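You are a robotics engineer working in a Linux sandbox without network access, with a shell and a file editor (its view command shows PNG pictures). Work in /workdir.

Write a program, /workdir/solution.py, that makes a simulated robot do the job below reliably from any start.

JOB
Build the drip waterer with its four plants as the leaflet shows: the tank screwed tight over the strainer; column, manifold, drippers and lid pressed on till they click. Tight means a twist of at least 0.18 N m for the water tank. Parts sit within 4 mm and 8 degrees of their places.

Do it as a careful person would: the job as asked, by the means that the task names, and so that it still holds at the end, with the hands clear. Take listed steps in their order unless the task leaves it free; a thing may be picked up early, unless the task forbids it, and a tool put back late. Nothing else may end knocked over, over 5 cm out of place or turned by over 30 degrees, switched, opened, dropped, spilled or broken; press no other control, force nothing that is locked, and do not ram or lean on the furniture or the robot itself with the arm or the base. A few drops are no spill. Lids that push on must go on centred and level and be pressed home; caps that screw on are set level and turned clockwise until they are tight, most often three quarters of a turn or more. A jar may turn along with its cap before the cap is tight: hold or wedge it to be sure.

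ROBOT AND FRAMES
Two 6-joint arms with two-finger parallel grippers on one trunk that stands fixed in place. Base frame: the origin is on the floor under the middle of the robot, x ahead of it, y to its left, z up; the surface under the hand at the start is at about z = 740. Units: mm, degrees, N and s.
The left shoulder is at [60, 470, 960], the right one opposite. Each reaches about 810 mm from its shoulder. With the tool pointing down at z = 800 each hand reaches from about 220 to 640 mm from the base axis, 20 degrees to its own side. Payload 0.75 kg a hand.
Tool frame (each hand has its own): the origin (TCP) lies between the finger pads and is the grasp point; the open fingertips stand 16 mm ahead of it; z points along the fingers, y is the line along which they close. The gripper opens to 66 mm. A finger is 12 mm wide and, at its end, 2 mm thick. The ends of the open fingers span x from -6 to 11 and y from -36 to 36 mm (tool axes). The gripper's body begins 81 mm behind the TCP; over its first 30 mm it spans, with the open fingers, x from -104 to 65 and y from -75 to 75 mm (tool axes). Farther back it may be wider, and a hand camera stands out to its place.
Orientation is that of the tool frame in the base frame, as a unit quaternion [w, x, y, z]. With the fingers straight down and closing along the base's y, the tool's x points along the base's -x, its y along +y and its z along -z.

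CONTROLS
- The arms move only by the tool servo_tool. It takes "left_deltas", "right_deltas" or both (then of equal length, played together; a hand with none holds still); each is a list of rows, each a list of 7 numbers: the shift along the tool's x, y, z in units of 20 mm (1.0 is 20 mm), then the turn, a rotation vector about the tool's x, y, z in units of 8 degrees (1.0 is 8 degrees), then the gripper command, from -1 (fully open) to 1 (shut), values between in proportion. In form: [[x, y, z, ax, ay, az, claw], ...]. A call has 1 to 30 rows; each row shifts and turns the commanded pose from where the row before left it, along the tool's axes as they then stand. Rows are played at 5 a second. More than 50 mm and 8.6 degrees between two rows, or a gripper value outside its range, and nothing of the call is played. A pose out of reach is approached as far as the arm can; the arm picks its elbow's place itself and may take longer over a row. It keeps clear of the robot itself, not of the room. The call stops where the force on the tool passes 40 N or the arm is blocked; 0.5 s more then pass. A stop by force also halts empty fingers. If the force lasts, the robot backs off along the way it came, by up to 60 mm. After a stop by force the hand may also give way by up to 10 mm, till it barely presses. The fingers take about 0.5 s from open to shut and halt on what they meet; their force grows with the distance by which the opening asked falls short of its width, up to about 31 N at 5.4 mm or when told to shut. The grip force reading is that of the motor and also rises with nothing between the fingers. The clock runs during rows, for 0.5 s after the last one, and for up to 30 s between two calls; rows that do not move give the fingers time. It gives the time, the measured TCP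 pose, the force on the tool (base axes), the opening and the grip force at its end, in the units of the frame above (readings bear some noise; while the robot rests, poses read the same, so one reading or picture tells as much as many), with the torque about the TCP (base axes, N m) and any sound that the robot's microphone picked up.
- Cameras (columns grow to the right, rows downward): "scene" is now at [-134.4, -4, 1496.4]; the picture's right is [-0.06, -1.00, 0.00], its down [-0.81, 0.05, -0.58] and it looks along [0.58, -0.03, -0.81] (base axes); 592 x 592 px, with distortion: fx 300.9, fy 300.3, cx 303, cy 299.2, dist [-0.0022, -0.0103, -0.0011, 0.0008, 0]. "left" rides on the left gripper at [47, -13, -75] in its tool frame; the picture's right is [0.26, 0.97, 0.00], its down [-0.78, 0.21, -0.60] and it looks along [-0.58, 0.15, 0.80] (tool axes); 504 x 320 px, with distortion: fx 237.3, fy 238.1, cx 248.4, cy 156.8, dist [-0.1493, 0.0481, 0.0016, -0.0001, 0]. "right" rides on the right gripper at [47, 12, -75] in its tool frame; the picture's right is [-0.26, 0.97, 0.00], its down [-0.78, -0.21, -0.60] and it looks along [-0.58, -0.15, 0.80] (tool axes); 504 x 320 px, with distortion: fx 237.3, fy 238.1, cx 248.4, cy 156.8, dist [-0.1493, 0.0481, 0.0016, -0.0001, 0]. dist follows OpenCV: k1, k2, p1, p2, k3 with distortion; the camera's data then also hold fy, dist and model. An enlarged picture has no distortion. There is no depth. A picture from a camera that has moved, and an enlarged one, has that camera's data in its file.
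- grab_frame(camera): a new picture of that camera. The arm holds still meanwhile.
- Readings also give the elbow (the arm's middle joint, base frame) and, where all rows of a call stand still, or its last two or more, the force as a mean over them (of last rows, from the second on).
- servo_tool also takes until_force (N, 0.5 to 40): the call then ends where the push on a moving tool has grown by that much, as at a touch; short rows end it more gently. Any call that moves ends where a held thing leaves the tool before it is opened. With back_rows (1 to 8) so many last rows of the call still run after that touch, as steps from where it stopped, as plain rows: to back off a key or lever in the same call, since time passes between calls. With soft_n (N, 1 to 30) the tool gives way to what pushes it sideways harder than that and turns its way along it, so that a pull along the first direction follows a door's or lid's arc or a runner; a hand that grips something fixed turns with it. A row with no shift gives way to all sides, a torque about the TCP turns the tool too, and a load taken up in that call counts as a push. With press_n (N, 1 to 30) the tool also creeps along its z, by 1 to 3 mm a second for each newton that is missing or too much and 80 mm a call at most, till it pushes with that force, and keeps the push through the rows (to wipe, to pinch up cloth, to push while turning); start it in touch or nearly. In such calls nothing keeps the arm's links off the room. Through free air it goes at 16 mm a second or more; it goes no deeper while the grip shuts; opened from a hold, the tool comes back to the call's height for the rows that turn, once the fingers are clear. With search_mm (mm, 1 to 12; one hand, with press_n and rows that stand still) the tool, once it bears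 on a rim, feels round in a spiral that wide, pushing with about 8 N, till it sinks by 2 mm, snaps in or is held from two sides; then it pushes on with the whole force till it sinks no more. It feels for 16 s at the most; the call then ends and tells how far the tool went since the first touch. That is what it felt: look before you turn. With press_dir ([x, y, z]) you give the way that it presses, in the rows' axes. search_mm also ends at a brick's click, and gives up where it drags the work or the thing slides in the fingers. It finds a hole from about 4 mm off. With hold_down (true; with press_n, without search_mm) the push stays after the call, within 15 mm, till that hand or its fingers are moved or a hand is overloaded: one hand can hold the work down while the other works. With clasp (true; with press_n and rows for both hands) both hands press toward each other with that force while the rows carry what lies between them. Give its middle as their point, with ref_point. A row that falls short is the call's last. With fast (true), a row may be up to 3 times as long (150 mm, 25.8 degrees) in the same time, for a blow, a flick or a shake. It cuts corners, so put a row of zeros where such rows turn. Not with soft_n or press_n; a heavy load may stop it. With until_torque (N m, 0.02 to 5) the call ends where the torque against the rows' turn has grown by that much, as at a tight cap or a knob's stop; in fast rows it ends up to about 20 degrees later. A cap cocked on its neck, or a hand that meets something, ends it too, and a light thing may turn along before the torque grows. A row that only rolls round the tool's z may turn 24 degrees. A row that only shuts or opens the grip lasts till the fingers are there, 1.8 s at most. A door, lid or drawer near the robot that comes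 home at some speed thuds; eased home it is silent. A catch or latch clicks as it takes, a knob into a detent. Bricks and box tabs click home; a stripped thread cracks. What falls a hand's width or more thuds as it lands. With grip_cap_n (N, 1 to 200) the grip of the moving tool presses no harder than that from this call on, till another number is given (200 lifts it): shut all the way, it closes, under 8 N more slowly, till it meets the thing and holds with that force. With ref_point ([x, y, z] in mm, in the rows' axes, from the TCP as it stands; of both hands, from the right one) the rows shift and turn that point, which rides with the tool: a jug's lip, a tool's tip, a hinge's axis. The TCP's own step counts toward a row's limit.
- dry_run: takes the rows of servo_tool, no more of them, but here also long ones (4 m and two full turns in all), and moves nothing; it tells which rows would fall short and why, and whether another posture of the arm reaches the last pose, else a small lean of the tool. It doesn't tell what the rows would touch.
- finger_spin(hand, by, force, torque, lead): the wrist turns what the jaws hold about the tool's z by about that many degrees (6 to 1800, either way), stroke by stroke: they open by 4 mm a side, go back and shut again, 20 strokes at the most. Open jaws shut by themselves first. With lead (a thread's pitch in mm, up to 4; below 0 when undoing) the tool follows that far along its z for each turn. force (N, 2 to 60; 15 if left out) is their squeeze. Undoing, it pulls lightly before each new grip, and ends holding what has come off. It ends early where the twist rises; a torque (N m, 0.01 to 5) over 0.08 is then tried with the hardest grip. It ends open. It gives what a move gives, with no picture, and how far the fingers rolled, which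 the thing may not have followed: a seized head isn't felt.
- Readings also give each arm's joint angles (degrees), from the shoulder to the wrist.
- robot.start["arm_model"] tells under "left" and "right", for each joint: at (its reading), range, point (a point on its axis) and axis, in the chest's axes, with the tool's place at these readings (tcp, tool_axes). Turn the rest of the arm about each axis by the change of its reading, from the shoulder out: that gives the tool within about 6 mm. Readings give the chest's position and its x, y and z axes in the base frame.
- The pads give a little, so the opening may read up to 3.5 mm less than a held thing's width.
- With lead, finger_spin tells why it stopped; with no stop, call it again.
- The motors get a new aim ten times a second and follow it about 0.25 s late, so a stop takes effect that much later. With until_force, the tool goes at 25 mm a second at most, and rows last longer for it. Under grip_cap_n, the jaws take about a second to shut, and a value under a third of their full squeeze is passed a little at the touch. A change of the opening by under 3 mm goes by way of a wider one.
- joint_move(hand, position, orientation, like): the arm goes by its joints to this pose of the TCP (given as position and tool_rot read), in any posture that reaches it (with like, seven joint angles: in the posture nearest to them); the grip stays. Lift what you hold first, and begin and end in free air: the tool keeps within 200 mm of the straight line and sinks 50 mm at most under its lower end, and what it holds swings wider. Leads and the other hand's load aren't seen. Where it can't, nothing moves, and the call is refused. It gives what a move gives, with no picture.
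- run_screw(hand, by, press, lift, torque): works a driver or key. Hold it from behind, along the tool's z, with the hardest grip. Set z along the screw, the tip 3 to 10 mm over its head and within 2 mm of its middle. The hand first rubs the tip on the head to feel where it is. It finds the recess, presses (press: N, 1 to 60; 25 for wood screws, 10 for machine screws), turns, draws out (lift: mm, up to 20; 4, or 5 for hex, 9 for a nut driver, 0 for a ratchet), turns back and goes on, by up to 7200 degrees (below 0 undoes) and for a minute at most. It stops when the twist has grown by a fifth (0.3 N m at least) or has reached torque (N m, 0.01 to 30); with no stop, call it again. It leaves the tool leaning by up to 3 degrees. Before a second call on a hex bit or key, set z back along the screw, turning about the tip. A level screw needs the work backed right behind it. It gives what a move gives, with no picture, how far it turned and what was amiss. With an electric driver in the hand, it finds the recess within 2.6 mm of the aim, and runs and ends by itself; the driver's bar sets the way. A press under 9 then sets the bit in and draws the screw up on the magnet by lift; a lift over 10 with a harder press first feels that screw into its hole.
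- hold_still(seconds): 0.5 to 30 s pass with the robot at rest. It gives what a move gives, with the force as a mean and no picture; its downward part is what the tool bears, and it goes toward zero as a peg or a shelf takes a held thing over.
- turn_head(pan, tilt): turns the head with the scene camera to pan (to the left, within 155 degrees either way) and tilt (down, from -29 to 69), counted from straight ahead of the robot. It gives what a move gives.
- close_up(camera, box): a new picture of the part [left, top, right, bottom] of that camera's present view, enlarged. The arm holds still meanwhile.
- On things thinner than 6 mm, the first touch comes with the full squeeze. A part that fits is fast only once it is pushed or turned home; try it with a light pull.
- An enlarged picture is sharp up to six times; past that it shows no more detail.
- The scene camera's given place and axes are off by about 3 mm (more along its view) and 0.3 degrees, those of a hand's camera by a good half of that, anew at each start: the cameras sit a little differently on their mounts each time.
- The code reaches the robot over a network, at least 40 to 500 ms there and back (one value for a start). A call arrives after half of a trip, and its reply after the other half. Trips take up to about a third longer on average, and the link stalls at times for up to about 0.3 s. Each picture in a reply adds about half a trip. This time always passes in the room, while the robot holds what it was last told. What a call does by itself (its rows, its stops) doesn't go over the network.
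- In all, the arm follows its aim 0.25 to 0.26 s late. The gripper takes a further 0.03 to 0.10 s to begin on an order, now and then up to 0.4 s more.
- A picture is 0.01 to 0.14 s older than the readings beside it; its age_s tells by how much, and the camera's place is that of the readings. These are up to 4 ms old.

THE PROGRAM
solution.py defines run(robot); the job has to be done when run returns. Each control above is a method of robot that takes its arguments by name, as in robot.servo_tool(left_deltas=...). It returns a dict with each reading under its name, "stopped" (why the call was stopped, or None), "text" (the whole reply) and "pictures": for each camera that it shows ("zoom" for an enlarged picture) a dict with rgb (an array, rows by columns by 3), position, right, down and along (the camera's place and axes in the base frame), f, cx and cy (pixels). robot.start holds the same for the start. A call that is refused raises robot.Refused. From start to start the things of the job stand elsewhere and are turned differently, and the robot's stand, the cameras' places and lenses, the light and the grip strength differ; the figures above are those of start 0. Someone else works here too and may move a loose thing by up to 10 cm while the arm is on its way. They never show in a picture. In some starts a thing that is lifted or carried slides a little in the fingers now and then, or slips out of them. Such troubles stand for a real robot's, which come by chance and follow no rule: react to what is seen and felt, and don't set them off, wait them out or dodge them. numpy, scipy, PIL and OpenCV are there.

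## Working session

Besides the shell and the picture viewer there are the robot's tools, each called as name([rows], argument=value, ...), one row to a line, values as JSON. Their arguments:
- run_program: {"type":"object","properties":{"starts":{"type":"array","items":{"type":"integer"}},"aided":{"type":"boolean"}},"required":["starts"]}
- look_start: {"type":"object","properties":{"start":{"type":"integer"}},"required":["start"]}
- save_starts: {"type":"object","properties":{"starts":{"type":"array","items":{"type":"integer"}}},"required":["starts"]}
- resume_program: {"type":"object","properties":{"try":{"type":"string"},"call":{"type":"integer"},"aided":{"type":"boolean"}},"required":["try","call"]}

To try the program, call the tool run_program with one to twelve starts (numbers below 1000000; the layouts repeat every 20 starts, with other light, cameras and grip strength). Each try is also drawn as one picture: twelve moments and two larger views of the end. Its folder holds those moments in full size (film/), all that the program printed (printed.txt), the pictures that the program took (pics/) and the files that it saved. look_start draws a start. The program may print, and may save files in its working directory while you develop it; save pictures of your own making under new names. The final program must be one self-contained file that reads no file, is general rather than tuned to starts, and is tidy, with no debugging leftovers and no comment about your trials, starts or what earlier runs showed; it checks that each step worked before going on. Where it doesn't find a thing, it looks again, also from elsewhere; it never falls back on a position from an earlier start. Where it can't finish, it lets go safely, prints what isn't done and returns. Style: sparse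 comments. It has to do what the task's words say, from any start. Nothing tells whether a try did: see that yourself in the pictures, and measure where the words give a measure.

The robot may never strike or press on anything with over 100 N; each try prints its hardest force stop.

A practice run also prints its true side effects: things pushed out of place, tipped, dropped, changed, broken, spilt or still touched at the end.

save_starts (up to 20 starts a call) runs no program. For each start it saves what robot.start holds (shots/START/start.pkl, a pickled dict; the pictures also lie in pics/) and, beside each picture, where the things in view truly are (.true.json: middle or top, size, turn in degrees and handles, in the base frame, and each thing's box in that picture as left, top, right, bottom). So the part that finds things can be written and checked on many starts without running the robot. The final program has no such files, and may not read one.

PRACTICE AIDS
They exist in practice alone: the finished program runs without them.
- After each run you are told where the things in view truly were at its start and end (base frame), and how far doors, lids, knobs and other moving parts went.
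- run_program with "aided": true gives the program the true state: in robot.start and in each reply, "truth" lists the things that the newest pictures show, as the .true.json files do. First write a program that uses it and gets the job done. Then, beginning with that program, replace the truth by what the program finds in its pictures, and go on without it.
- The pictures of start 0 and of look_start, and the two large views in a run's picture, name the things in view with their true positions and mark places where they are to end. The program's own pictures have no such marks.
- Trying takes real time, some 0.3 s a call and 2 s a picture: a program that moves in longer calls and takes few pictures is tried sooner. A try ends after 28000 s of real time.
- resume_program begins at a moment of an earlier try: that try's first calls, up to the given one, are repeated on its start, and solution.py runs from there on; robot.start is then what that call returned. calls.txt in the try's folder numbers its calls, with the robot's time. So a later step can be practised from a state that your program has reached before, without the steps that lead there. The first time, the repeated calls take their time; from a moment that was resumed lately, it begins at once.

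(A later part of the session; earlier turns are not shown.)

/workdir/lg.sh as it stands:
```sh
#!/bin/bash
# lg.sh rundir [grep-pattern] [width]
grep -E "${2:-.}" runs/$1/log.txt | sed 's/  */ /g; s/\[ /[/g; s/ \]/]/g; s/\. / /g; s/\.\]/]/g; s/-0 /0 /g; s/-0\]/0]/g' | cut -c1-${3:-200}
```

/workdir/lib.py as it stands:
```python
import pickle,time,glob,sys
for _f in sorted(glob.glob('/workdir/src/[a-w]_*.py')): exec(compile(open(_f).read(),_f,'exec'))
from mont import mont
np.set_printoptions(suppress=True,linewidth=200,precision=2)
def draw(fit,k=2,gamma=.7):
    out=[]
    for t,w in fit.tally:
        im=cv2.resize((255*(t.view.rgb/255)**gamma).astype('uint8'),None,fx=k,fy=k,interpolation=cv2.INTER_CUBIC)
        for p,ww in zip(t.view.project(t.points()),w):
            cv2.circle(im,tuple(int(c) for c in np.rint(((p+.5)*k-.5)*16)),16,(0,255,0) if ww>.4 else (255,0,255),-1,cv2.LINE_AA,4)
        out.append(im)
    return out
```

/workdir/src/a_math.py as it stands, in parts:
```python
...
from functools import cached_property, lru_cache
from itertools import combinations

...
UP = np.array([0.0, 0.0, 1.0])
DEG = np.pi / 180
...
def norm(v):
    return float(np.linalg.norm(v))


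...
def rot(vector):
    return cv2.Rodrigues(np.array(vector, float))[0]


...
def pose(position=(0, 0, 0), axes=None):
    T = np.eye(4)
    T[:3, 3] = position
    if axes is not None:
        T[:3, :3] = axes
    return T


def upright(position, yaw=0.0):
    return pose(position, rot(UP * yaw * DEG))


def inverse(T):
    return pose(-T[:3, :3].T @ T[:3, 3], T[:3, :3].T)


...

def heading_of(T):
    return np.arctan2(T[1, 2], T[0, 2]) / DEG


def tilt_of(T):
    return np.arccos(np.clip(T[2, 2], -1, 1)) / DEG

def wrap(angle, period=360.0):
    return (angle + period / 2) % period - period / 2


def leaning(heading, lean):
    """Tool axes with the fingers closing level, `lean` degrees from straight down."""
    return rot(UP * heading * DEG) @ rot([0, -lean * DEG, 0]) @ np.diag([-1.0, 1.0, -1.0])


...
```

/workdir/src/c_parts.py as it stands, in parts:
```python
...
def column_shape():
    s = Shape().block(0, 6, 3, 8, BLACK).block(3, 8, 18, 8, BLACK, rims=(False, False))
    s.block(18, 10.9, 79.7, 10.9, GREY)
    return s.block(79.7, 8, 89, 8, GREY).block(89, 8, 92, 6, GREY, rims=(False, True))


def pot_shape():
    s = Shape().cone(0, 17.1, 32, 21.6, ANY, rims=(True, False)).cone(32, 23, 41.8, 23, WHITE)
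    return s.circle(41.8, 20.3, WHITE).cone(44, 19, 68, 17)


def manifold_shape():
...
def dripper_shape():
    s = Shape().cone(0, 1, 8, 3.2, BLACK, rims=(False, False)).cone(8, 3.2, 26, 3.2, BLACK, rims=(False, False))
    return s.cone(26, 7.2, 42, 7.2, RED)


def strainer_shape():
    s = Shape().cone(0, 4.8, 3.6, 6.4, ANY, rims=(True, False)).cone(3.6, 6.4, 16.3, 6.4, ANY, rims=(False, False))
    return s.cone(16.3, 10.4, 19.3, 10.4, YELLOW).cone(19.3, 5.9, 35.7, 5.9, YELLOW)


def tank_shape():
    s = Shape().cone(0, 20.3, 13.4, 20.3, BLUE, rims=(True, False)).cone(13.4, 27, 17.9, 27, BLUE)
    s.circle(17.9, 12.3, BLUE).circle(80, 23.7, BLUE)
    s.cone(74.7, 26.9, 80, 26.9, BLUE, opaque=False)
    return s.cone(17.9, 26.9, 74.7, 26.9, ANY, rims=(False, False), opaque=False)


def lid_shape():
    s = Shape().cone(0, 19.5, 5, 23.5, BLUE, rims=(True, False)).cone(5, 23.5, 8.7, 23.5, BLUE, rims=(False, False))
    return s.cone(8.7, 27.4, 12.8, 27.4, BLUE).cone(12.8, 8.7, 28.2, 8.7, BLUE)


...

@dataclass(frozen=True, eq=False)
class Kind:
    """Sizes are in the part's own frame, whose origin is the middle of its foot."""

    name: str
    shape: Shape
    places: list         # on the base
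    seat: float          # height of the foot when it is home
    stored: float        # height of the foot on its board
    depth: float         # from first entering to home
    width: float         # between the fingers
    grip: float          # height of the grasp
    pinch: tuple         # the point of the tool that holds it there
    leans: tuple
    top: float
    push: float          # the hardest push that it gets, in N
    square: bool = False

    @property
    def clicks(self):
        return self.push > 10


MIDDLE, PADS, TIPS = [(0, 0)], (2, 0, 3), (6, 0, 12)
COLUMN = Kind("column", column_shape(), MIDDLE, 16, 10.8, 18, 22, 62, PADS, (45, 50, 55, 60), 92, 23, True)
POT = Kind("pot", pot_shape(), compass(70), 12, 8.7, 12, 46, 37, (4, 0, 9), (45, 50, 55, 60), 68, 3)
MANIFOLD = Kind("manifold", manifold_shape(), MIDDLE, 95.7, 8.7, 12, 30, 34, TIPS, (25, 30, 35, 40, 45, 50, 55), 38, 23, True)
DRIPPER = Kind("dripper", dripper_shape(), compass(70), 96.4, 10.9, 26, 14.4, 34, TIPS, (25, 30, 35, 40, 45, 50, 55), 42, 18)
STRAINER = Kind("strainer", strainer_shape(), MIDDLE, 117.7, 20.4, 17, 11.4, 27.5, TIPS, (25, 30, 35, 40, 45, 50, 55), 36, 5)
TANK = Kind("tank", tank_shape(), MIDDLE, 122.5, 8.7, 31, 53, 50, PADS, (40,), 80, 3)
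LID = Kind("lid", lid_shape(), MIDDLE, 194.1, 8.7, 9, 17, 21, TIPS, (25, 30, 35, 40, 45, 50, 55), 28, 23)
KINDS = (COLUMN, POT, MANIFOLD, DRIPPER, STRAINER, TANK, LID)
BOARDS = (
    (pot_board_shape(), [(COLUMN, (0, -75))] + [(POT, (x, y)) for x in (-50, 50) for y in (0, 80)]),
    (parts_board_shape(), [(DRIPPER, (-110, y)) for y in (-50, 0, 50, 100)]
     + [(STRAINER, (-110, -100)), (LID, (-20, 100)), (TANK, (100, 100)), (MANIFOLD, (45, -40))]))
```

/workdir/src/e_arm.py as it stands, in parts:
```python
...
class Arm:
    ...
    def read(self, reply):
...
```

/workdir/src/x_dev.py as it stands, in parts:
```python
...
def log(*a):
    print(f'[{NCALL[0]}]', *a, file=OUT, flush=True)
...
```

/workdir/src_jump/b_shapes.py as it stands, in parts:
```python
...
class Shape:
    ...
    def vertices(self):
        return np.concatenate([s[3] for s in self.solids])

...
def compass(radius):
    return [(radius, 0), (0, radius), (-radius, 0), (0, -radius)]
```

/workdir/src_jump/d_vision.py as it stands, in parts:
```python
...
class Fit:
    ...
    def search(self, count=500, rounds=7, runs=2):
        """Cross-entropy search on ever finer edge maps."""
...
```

```bash
cd /workdir && for s in 2 3 4 5 6 7; do echo == $s; ./lg.sh 019_start$s 'ALIGN' 170 | sed 's/.*ALIGN \([a-z]*\) .*inhand/\1/; s/ t .*//' | tr '\n' ';'; echo; done; python - <<'E'
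import re,numpy as np,glob
rows=[]
for f in glob.glob('/workdir/runs/019_start*/log.txt'):
    for l in open(f):
        m=re.search(r' mv .* q \[(.*?)\] F \[(.*?)\]',l)
        if m: rows.append((np.array(m[1].split(),float)[2],np.linalg.norm(np.array(m[2].split(),float))))
r=np.array(rows)
for a in range(30,100,5):
    s=r[(r[:,0]>=a)&(r[:,0]<a+5),1]
    if len(s): print(a,len(s),np.percentile(s,[50,90,100]).round())
E
```

```text
== 2
column [1.7 0.4 0.5][1.2 0.8 0.6];pot [1.7 0.5 0][0.5 0.6 0.2];pot [0.7 0.4 -1.4][0.7 0.4 0.4];pot [-1.3 0.2 0.1][0.2 -2.1 -0.5];pot [0.5 0.2 -1.7][0.5 0.9 -0.1];manifold [1.5 -0.1 -0.8][0.1 0 0];dripper [0.8 -0.1 2][-0.6 -0.2 -0.2];dripper [0.4 -0.4 0.4][0.5 1 -0.2];dripper [1.2 -0.2 -0.3][0.4 1.4 -0.6];dripper [-0.5 -0.1 -0.7][0.2 0.5 0.2];strainer [0.7 0.3 -1.9][-1.5 0.8 0.7];tank [0.4 -0.4 -0.1][-0.3 0 -0.1];lid [0 -0.4 -0.7][0.2 0.3 -0.5];
== 3
column [-0.1 0.3 0.7][1.3 0 0.6];pot [0.6 0.5 -0.3][0.3 0.2 0];pot [-0.5 0.4 -1.6][-0.1 -0.3 0.1];pot [1.9 0.1 0.3][0.4 0.6 -0.7];pot [5.5 0.2 7][0.3 -2.8 -0.3];manifold [-0.1 -0.3 -0.6][0.3 0.3 0];dripper [0.2 -0.3 -0.2][0.4 0.4 -0.2];dripper [-1.5 -0.3 0.1][0.5 0.2 0.6];dripper [0.9 -0.1 0.8][0.2 1 -0.2];dripper [0.9 -0.5 0][0.8 -0.2 -0.8];strainer [-0.2 0 -2.1][-0.8 -0.3 1.1];tank [0.6 -0.4 0][0 0 0.2];lid [-0.4 -0.6 0.8][0.1 -0.5 -0.7];
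== 4
column [0.5 0.5 -0.8][0.6 0.1 0.4];pot [-0.1 0.8 -1.7][-0.1 0.2 0.1];
== 5
column [-0.6 -0.5 -0.7][0.7 -0.2 -0.6];pot [-0.3 0.7 -0.4][0.2 0 0.2];pot [0.9 0.5 -0.6][0 0.6 0.4];pot [-0.5 0.2 -0.4][0.3 -0.3 -0.2];pot [-0.8 0.3 -1.4][-0.1 -0.1 -0.5];manifold [0.5 -0.4 -0.1][0.2 0.1 0];dripper [0.9 -0.4 -1.3][0.2 -0.1 0.3];dripper [0.5 -0.5 0.7][0.7 1.1 -0.4];dripper [0.9 -0.3 -1][0.4 1.8 -0.4];dripper [0 -0.4 -1][-0.1 -0.5 -0.1];strainer [1.1 -0.2 -2.2][-0.4 0.1 0.7];tank [1.1 -0.2 0][-0.2 0.4 0.4];lid [0 -0.3 -0.5][-0.2 0.2 0.1];
== 6
column [-1 0.2 -0.1][1.8 0.1 0.9];pot [0.6 0.5 -0.1][-0.1 0.2 -0.3];pot [3 -0.2 2.6][0.5 -1.3 -1];pot [-1.3 0.2 -1.8][-0.1 0.1 -0.4];pot [1.3 0.4 0.4][-0.1 0 -0.1];manifold [0.1 -0.3 -0.3][0.4 0 0.1];dripper [0.9 0 -1.5][0 0.2 0.2];dripper [-0.3 -0.1 0.9][-0.1 1.4 0.2];dripper [3.6 -0.1 -2.3][0.4 4.1 0.2];dripper [1.3 0 0.6][-0.2 0.9 0.9];strainer [1.8 0.1 -0.6][-0.6 1.1 1.2];tank [0.3 -0.7 0.1][0.5 0.4 0.4];
== 7
column [2.8 0.4 0.4][1.1 0.5 0.7];pot [0.4 0.6 0.2][-0.1 0.2 0];pot [1.3 0.1 -1.1][-0.1 0.3 -0.4];pot [1.7 -0.2 -0.3][0.3 0 -0.9];pot [-0.4 0.2 -0.4][0.3 -0.5 0];
35 14 [13. 29. 32.]
40 76 [16. 27. 31.]
45 66 [11. 21. 29.]
50 55 [12. 21. 27.]
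55 77 [ 8. 17. 28.]
60 25 [ 8. 20. 25.]
65 17 [11. 15. 22.]
70 39 [ 7. 15. 19.]
75 131 [ 7. 14. 19.]
80 44 [ 7. 16. 19.]
85 20 [ 5. 11. 14.]
90 32 [ 7. 12. 17.]
95 33 [ 6. 13. 17.]
```

```bash
cd /workdir && sed -n 1,200p dims.py | grep -n "def load_fit" -A22; python - <<'E'
import re,numpy as np,glob,collections
D=collections.defaultdict(list)
for f in glob.glob('/workdir/runs/019_start*/log.txt'):
    k=None
    for l in open(f):
        if 'PLAN' in l: k=0; name=l.split()[2]
        if 'LOWER' in l: k=10
        if 'FIT' in l and k is not None:
            m=re.search(r'\| '+name+r'\[.*?\((.*?)\)',l)
            if m:
                s=[tuple(map(float,x.split('/'))) for x in m[1].split(',')]
                n=sum(x[1] for x in s); D[name,min(k,2) if k<10 else 3].append((sum(a*b for a,b in s)/max(n,1),n))
            k+=1
for k in sorted(D):
    a=np.array(D[k]); print(k,len(a),np.percentile(a[:,0],[0,10,50]).round(2),np.percentile(a[:,1],[0,50]))
E
```

```text
54:def load_fit(path,search=True):
55-    d=pickle.load(open(path,'rb')); B={}; free={}; boards=iter(BOARDS); gaps=dict(zip(('left hand','right hand'),d['gaps']))
56-    for i,name,T,par,cov in d['bodies']:
57-        sh=next(boards)[0] if name=='board' else hand_shape(name.split()[0],round(gaps[name])) if 'hand' in name else SH[name]() if name in SH else SHAPES.get(name)
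58-        B[i]=Body(name,sh,T)
59-        if 'hand' in name: B[i].halo=.5
60-        if cov is not None: free[B[i]]=cov
61-    for i,name,T,par,cov in d['bodies']: B[i].parent=B.get(par)
62-    byname={b.name:b for b in B.values()}
63-    views=[View(byname[c],{**p,'rgb':cv2.imdecode(p['rgb'],1)}) for c,p in d['views']]
64-    for v,(c,p) in zip(views,d['views']): v.raw=cv2.imdecode(p['rgb'],1)
65-    things=[b for b in B.values() if b.shape and 'hand' not in b.name]
66-    f=Fit([(v,things) for v in views],free,[b for b in B.values() if b.shape],search)
67-    for v in views: v.blurred={}; v.oriented=v.tints=None
68-    return f
69-def crop(f,body,at,r,size=400):
70-    out=[]
71-    for v,_ in f.sights:
72-        c=v.project(apply(body.pose,at)); k=size/2/(v.f*r/norm(apply(body.pose,at)-v.camera.at))
73-        up=unit(v.project(apply(body.pose,at)+UP)-c); A=k*np.array([[-up[1],up[0]],[-up[0],-up[1]]])
74-        out.append((255*(cv2.warpAffine(v.raw,np.c_[A,size/2-A@c],(size,size),flags=cv2.INTER_CUBIC)/255)**.55).astype('uint8'))
75-    return out
('column', 0) 6 [0.77 0.77 0.8 ] [116. 119.]
('column', 1) 6 [0.81 0.81 0.82] [188.  190.5]
('column', 2) 13 [0.7  0.71 0.73] [313. 326.]
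('column', 3) 6 [0.74 0.74 0.76] [449.  458.5]
('dripper', 0) 16 [0.55 0.55 0.6 ] [39. 92.]
('dripper', 1) 16 [0.4  0.45 0.5 ] [33.  43.5]
('dripper', 2) 35 [0.56 0.64 0.72] [69. 77.]
('dripper', 3) 16 [0.47 0.49 0.57] [85.  97.5]
('lid', 0) 3 [0.72 0.72 0.73] [98. 98.]
('lid', 1) 3 [0.45 0.47 0.57] [147. 147.]
('lid', 2) 6 [0.68 0.68 0.71] [268. 276.]
('lid', 3) 3 [0.53 0.53 0.54] [336. 338.]
('manifold', 0) 5 [0.68 0.7  0.73] [616. 665.]
('manifold', 1) 5 [0.64 0.64 0.66] [414. 428.]
('manifold', 2) 9 [0.7  0.7  0.72] [861. 915.]
('manifold', 3) 4 [0.7  0.7  0.72] [1288.  1324.5]
('pot', 0) 22 [0.83 0.84 0.87] [ 15.  236.5]
('pot', 1) 22 [0.69 0.7  0.75] [134. 164.]
('pot', 2) 47 [0.67 0.74 0.79] [203. 228.]
('pot', 3) 21 [0.8  0.81 0.86] [120. 205.]
('strainer', 0) 4 [0.55 0.58 0.64] [136. 170.]
('strainer', 1) 4 [0.47 0.47 0.49] [72. 78.]
('strainer', 2) 8 [0.63 0.64 0.69] [118.  125.5]
('strainer', 3) 4 [0.69 0.7  0.73] [143. 144.]
('tank', 0) 4 [0.74 0.74 0.77] [581. 654.]
('tank', 1) 4 [0.46 0.51 0.62] [447.  450.5]
('tank', 2) 9 [0.59 0.6  0.65] [734. 747.]
('tank', 3) 45 [0.54 0.58 0.65] [580. 596.]
```

```bash
cd /workdir && cp -r src src_019 && python - <<'E'
import re
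def sub(path, old, new, count=1):
    s=open(path).read(); assert old in s, (path, old); open(path,'w').write(s.replace(old,new,count))
sub('src/a_math.py','from itertools import combinations','from itertools import combinations, product')
sub('src/a_math.py','''def heading_of(T):
    return np.arctan2(T[1, 2], T[0, 2]) / DEG


''','')
sub('src/a_math.py','''def inverse(T):''','''def tipped(yaw, tilt):
    return upright(0, yaw) @ pose(0, rot([0, tilt * DEG, 0]))


def inverse(T):''')
sub('src/a_math.py','return rot(UP * heading * DEG) @ rot([0, -lean * DEG, 0]) @ np.diag([-1.0, 1.0, -1.0])','return tipped(heading, 180 - lean)[:3, :3]')
sub('src/a_math.py','''def wrap(angle, period=360.0):
    return (angle + period / 2) % period - period / 2


''','')
s=open('src/c_parts.py').read()
s=s[:s.index('@dataclass(frozen=True, eq=False)')]+'''@dataclass(frozen=True, eq=False)
class Kind:
    """Sizes are in the part's own frame, whose origin is the middle of its foot."""

    name: str
    shape: Shape
    places: list         # on the base
    seat: float          # height of the foot when it is home
    stored: float        # height of the foot on its board
    depth: float         # from first entering to home
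    width: float         # between the fingers
    grip: float          # height of the grasp
    pinch: tuple         # the point of the tool that holds it there
    leans: range
    top: float
    push: float          # the hardest push that it gets, in N
    square: bool = False

    @property
    def clicks(self):
        return self.push > 10

    @property
    def stands(self):
        return self.stored == BOARD

    def attitudes(self, tilts):
        """Poses about its middle that cover every way to lie with these tilts."""
        step = 260 / np.linalg.norm(self.shape.vertices() - UP * self.top / 2, axis=1).max()
        for tilt in tilts:
            yaws = np.linspace(0, 360, int(360 * np.sin(tilt * DEG) / step) + 1, endpoint=False)
            spins = np.arange(0, 90, 30 if self is COLUMN else 6) if self.square and tilt != 90 else [0]
            for yaw, spin in product(yaws, spins):
                yield tipped(yaw, tilt) @ upright(-UP * self.top / 2, spin)


TABLE, BOARD = 740.0, 8.7
MIDDLE, PADS, TIPS, ENDS = [(0, 0)], (2, 0, 3), (6, 0, 12), (3, 0, 13)
FLAT, STEEP = range(45, 66, 5), range(25, 56, 5)
COLUMN = Kind("column", column_shape(), MIDDLE, 16, 10.8, 18, 22, 62, PADS, FLAT, 92, 23, True)
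POT = Kind("pot", pot_shape(), compass(70), 12, BOARD, 12, 46, 37, (4, 0, 9), FLAT, 68, 3)
MANIFOLD = Kind("manifold", manifold_shape(), MIDDLE, 95.7, BOARD, 12, 30, 34, TIPS, STEEP, 38, 23, True)
DRIPPER = Kind("dripper", dripper_shape(), compass(70), 96.4, 10.9, 26, 14.4, 34, TIPS, STEEP, 42, 18)
STRAINER = Kind("strainer", strainer_shape(), MIDDLE, 117.7, 20.4, 17, 11.4, 27.5, TIPS, STEEP, 36, 5)
TANK = Kind("tank", tank_shape(), MIDDLE, 122.5, BOARD, 31, 53, 50, PADS, FLAT, 80, 3)
LID = Kind("lid", lid_shape(), MIDDLE, 194.1, BOARD, 9, 17, 21, TIPS, STEEP, 28, 23)
'''+s[s.index('KINDS = ('):]
open('src/c_parts.py','w').write(s)
E
python - <<'E'
exec(open('/workdir/src/a_math.py').read())
print(np.allclose(leaning(33,41), rot(UP * 33 * DEG) @ rot([0, -41 * DEG, 0]) @ np.diag([-1.0, 1.0, -1.0])))
E
```

```text
True
```

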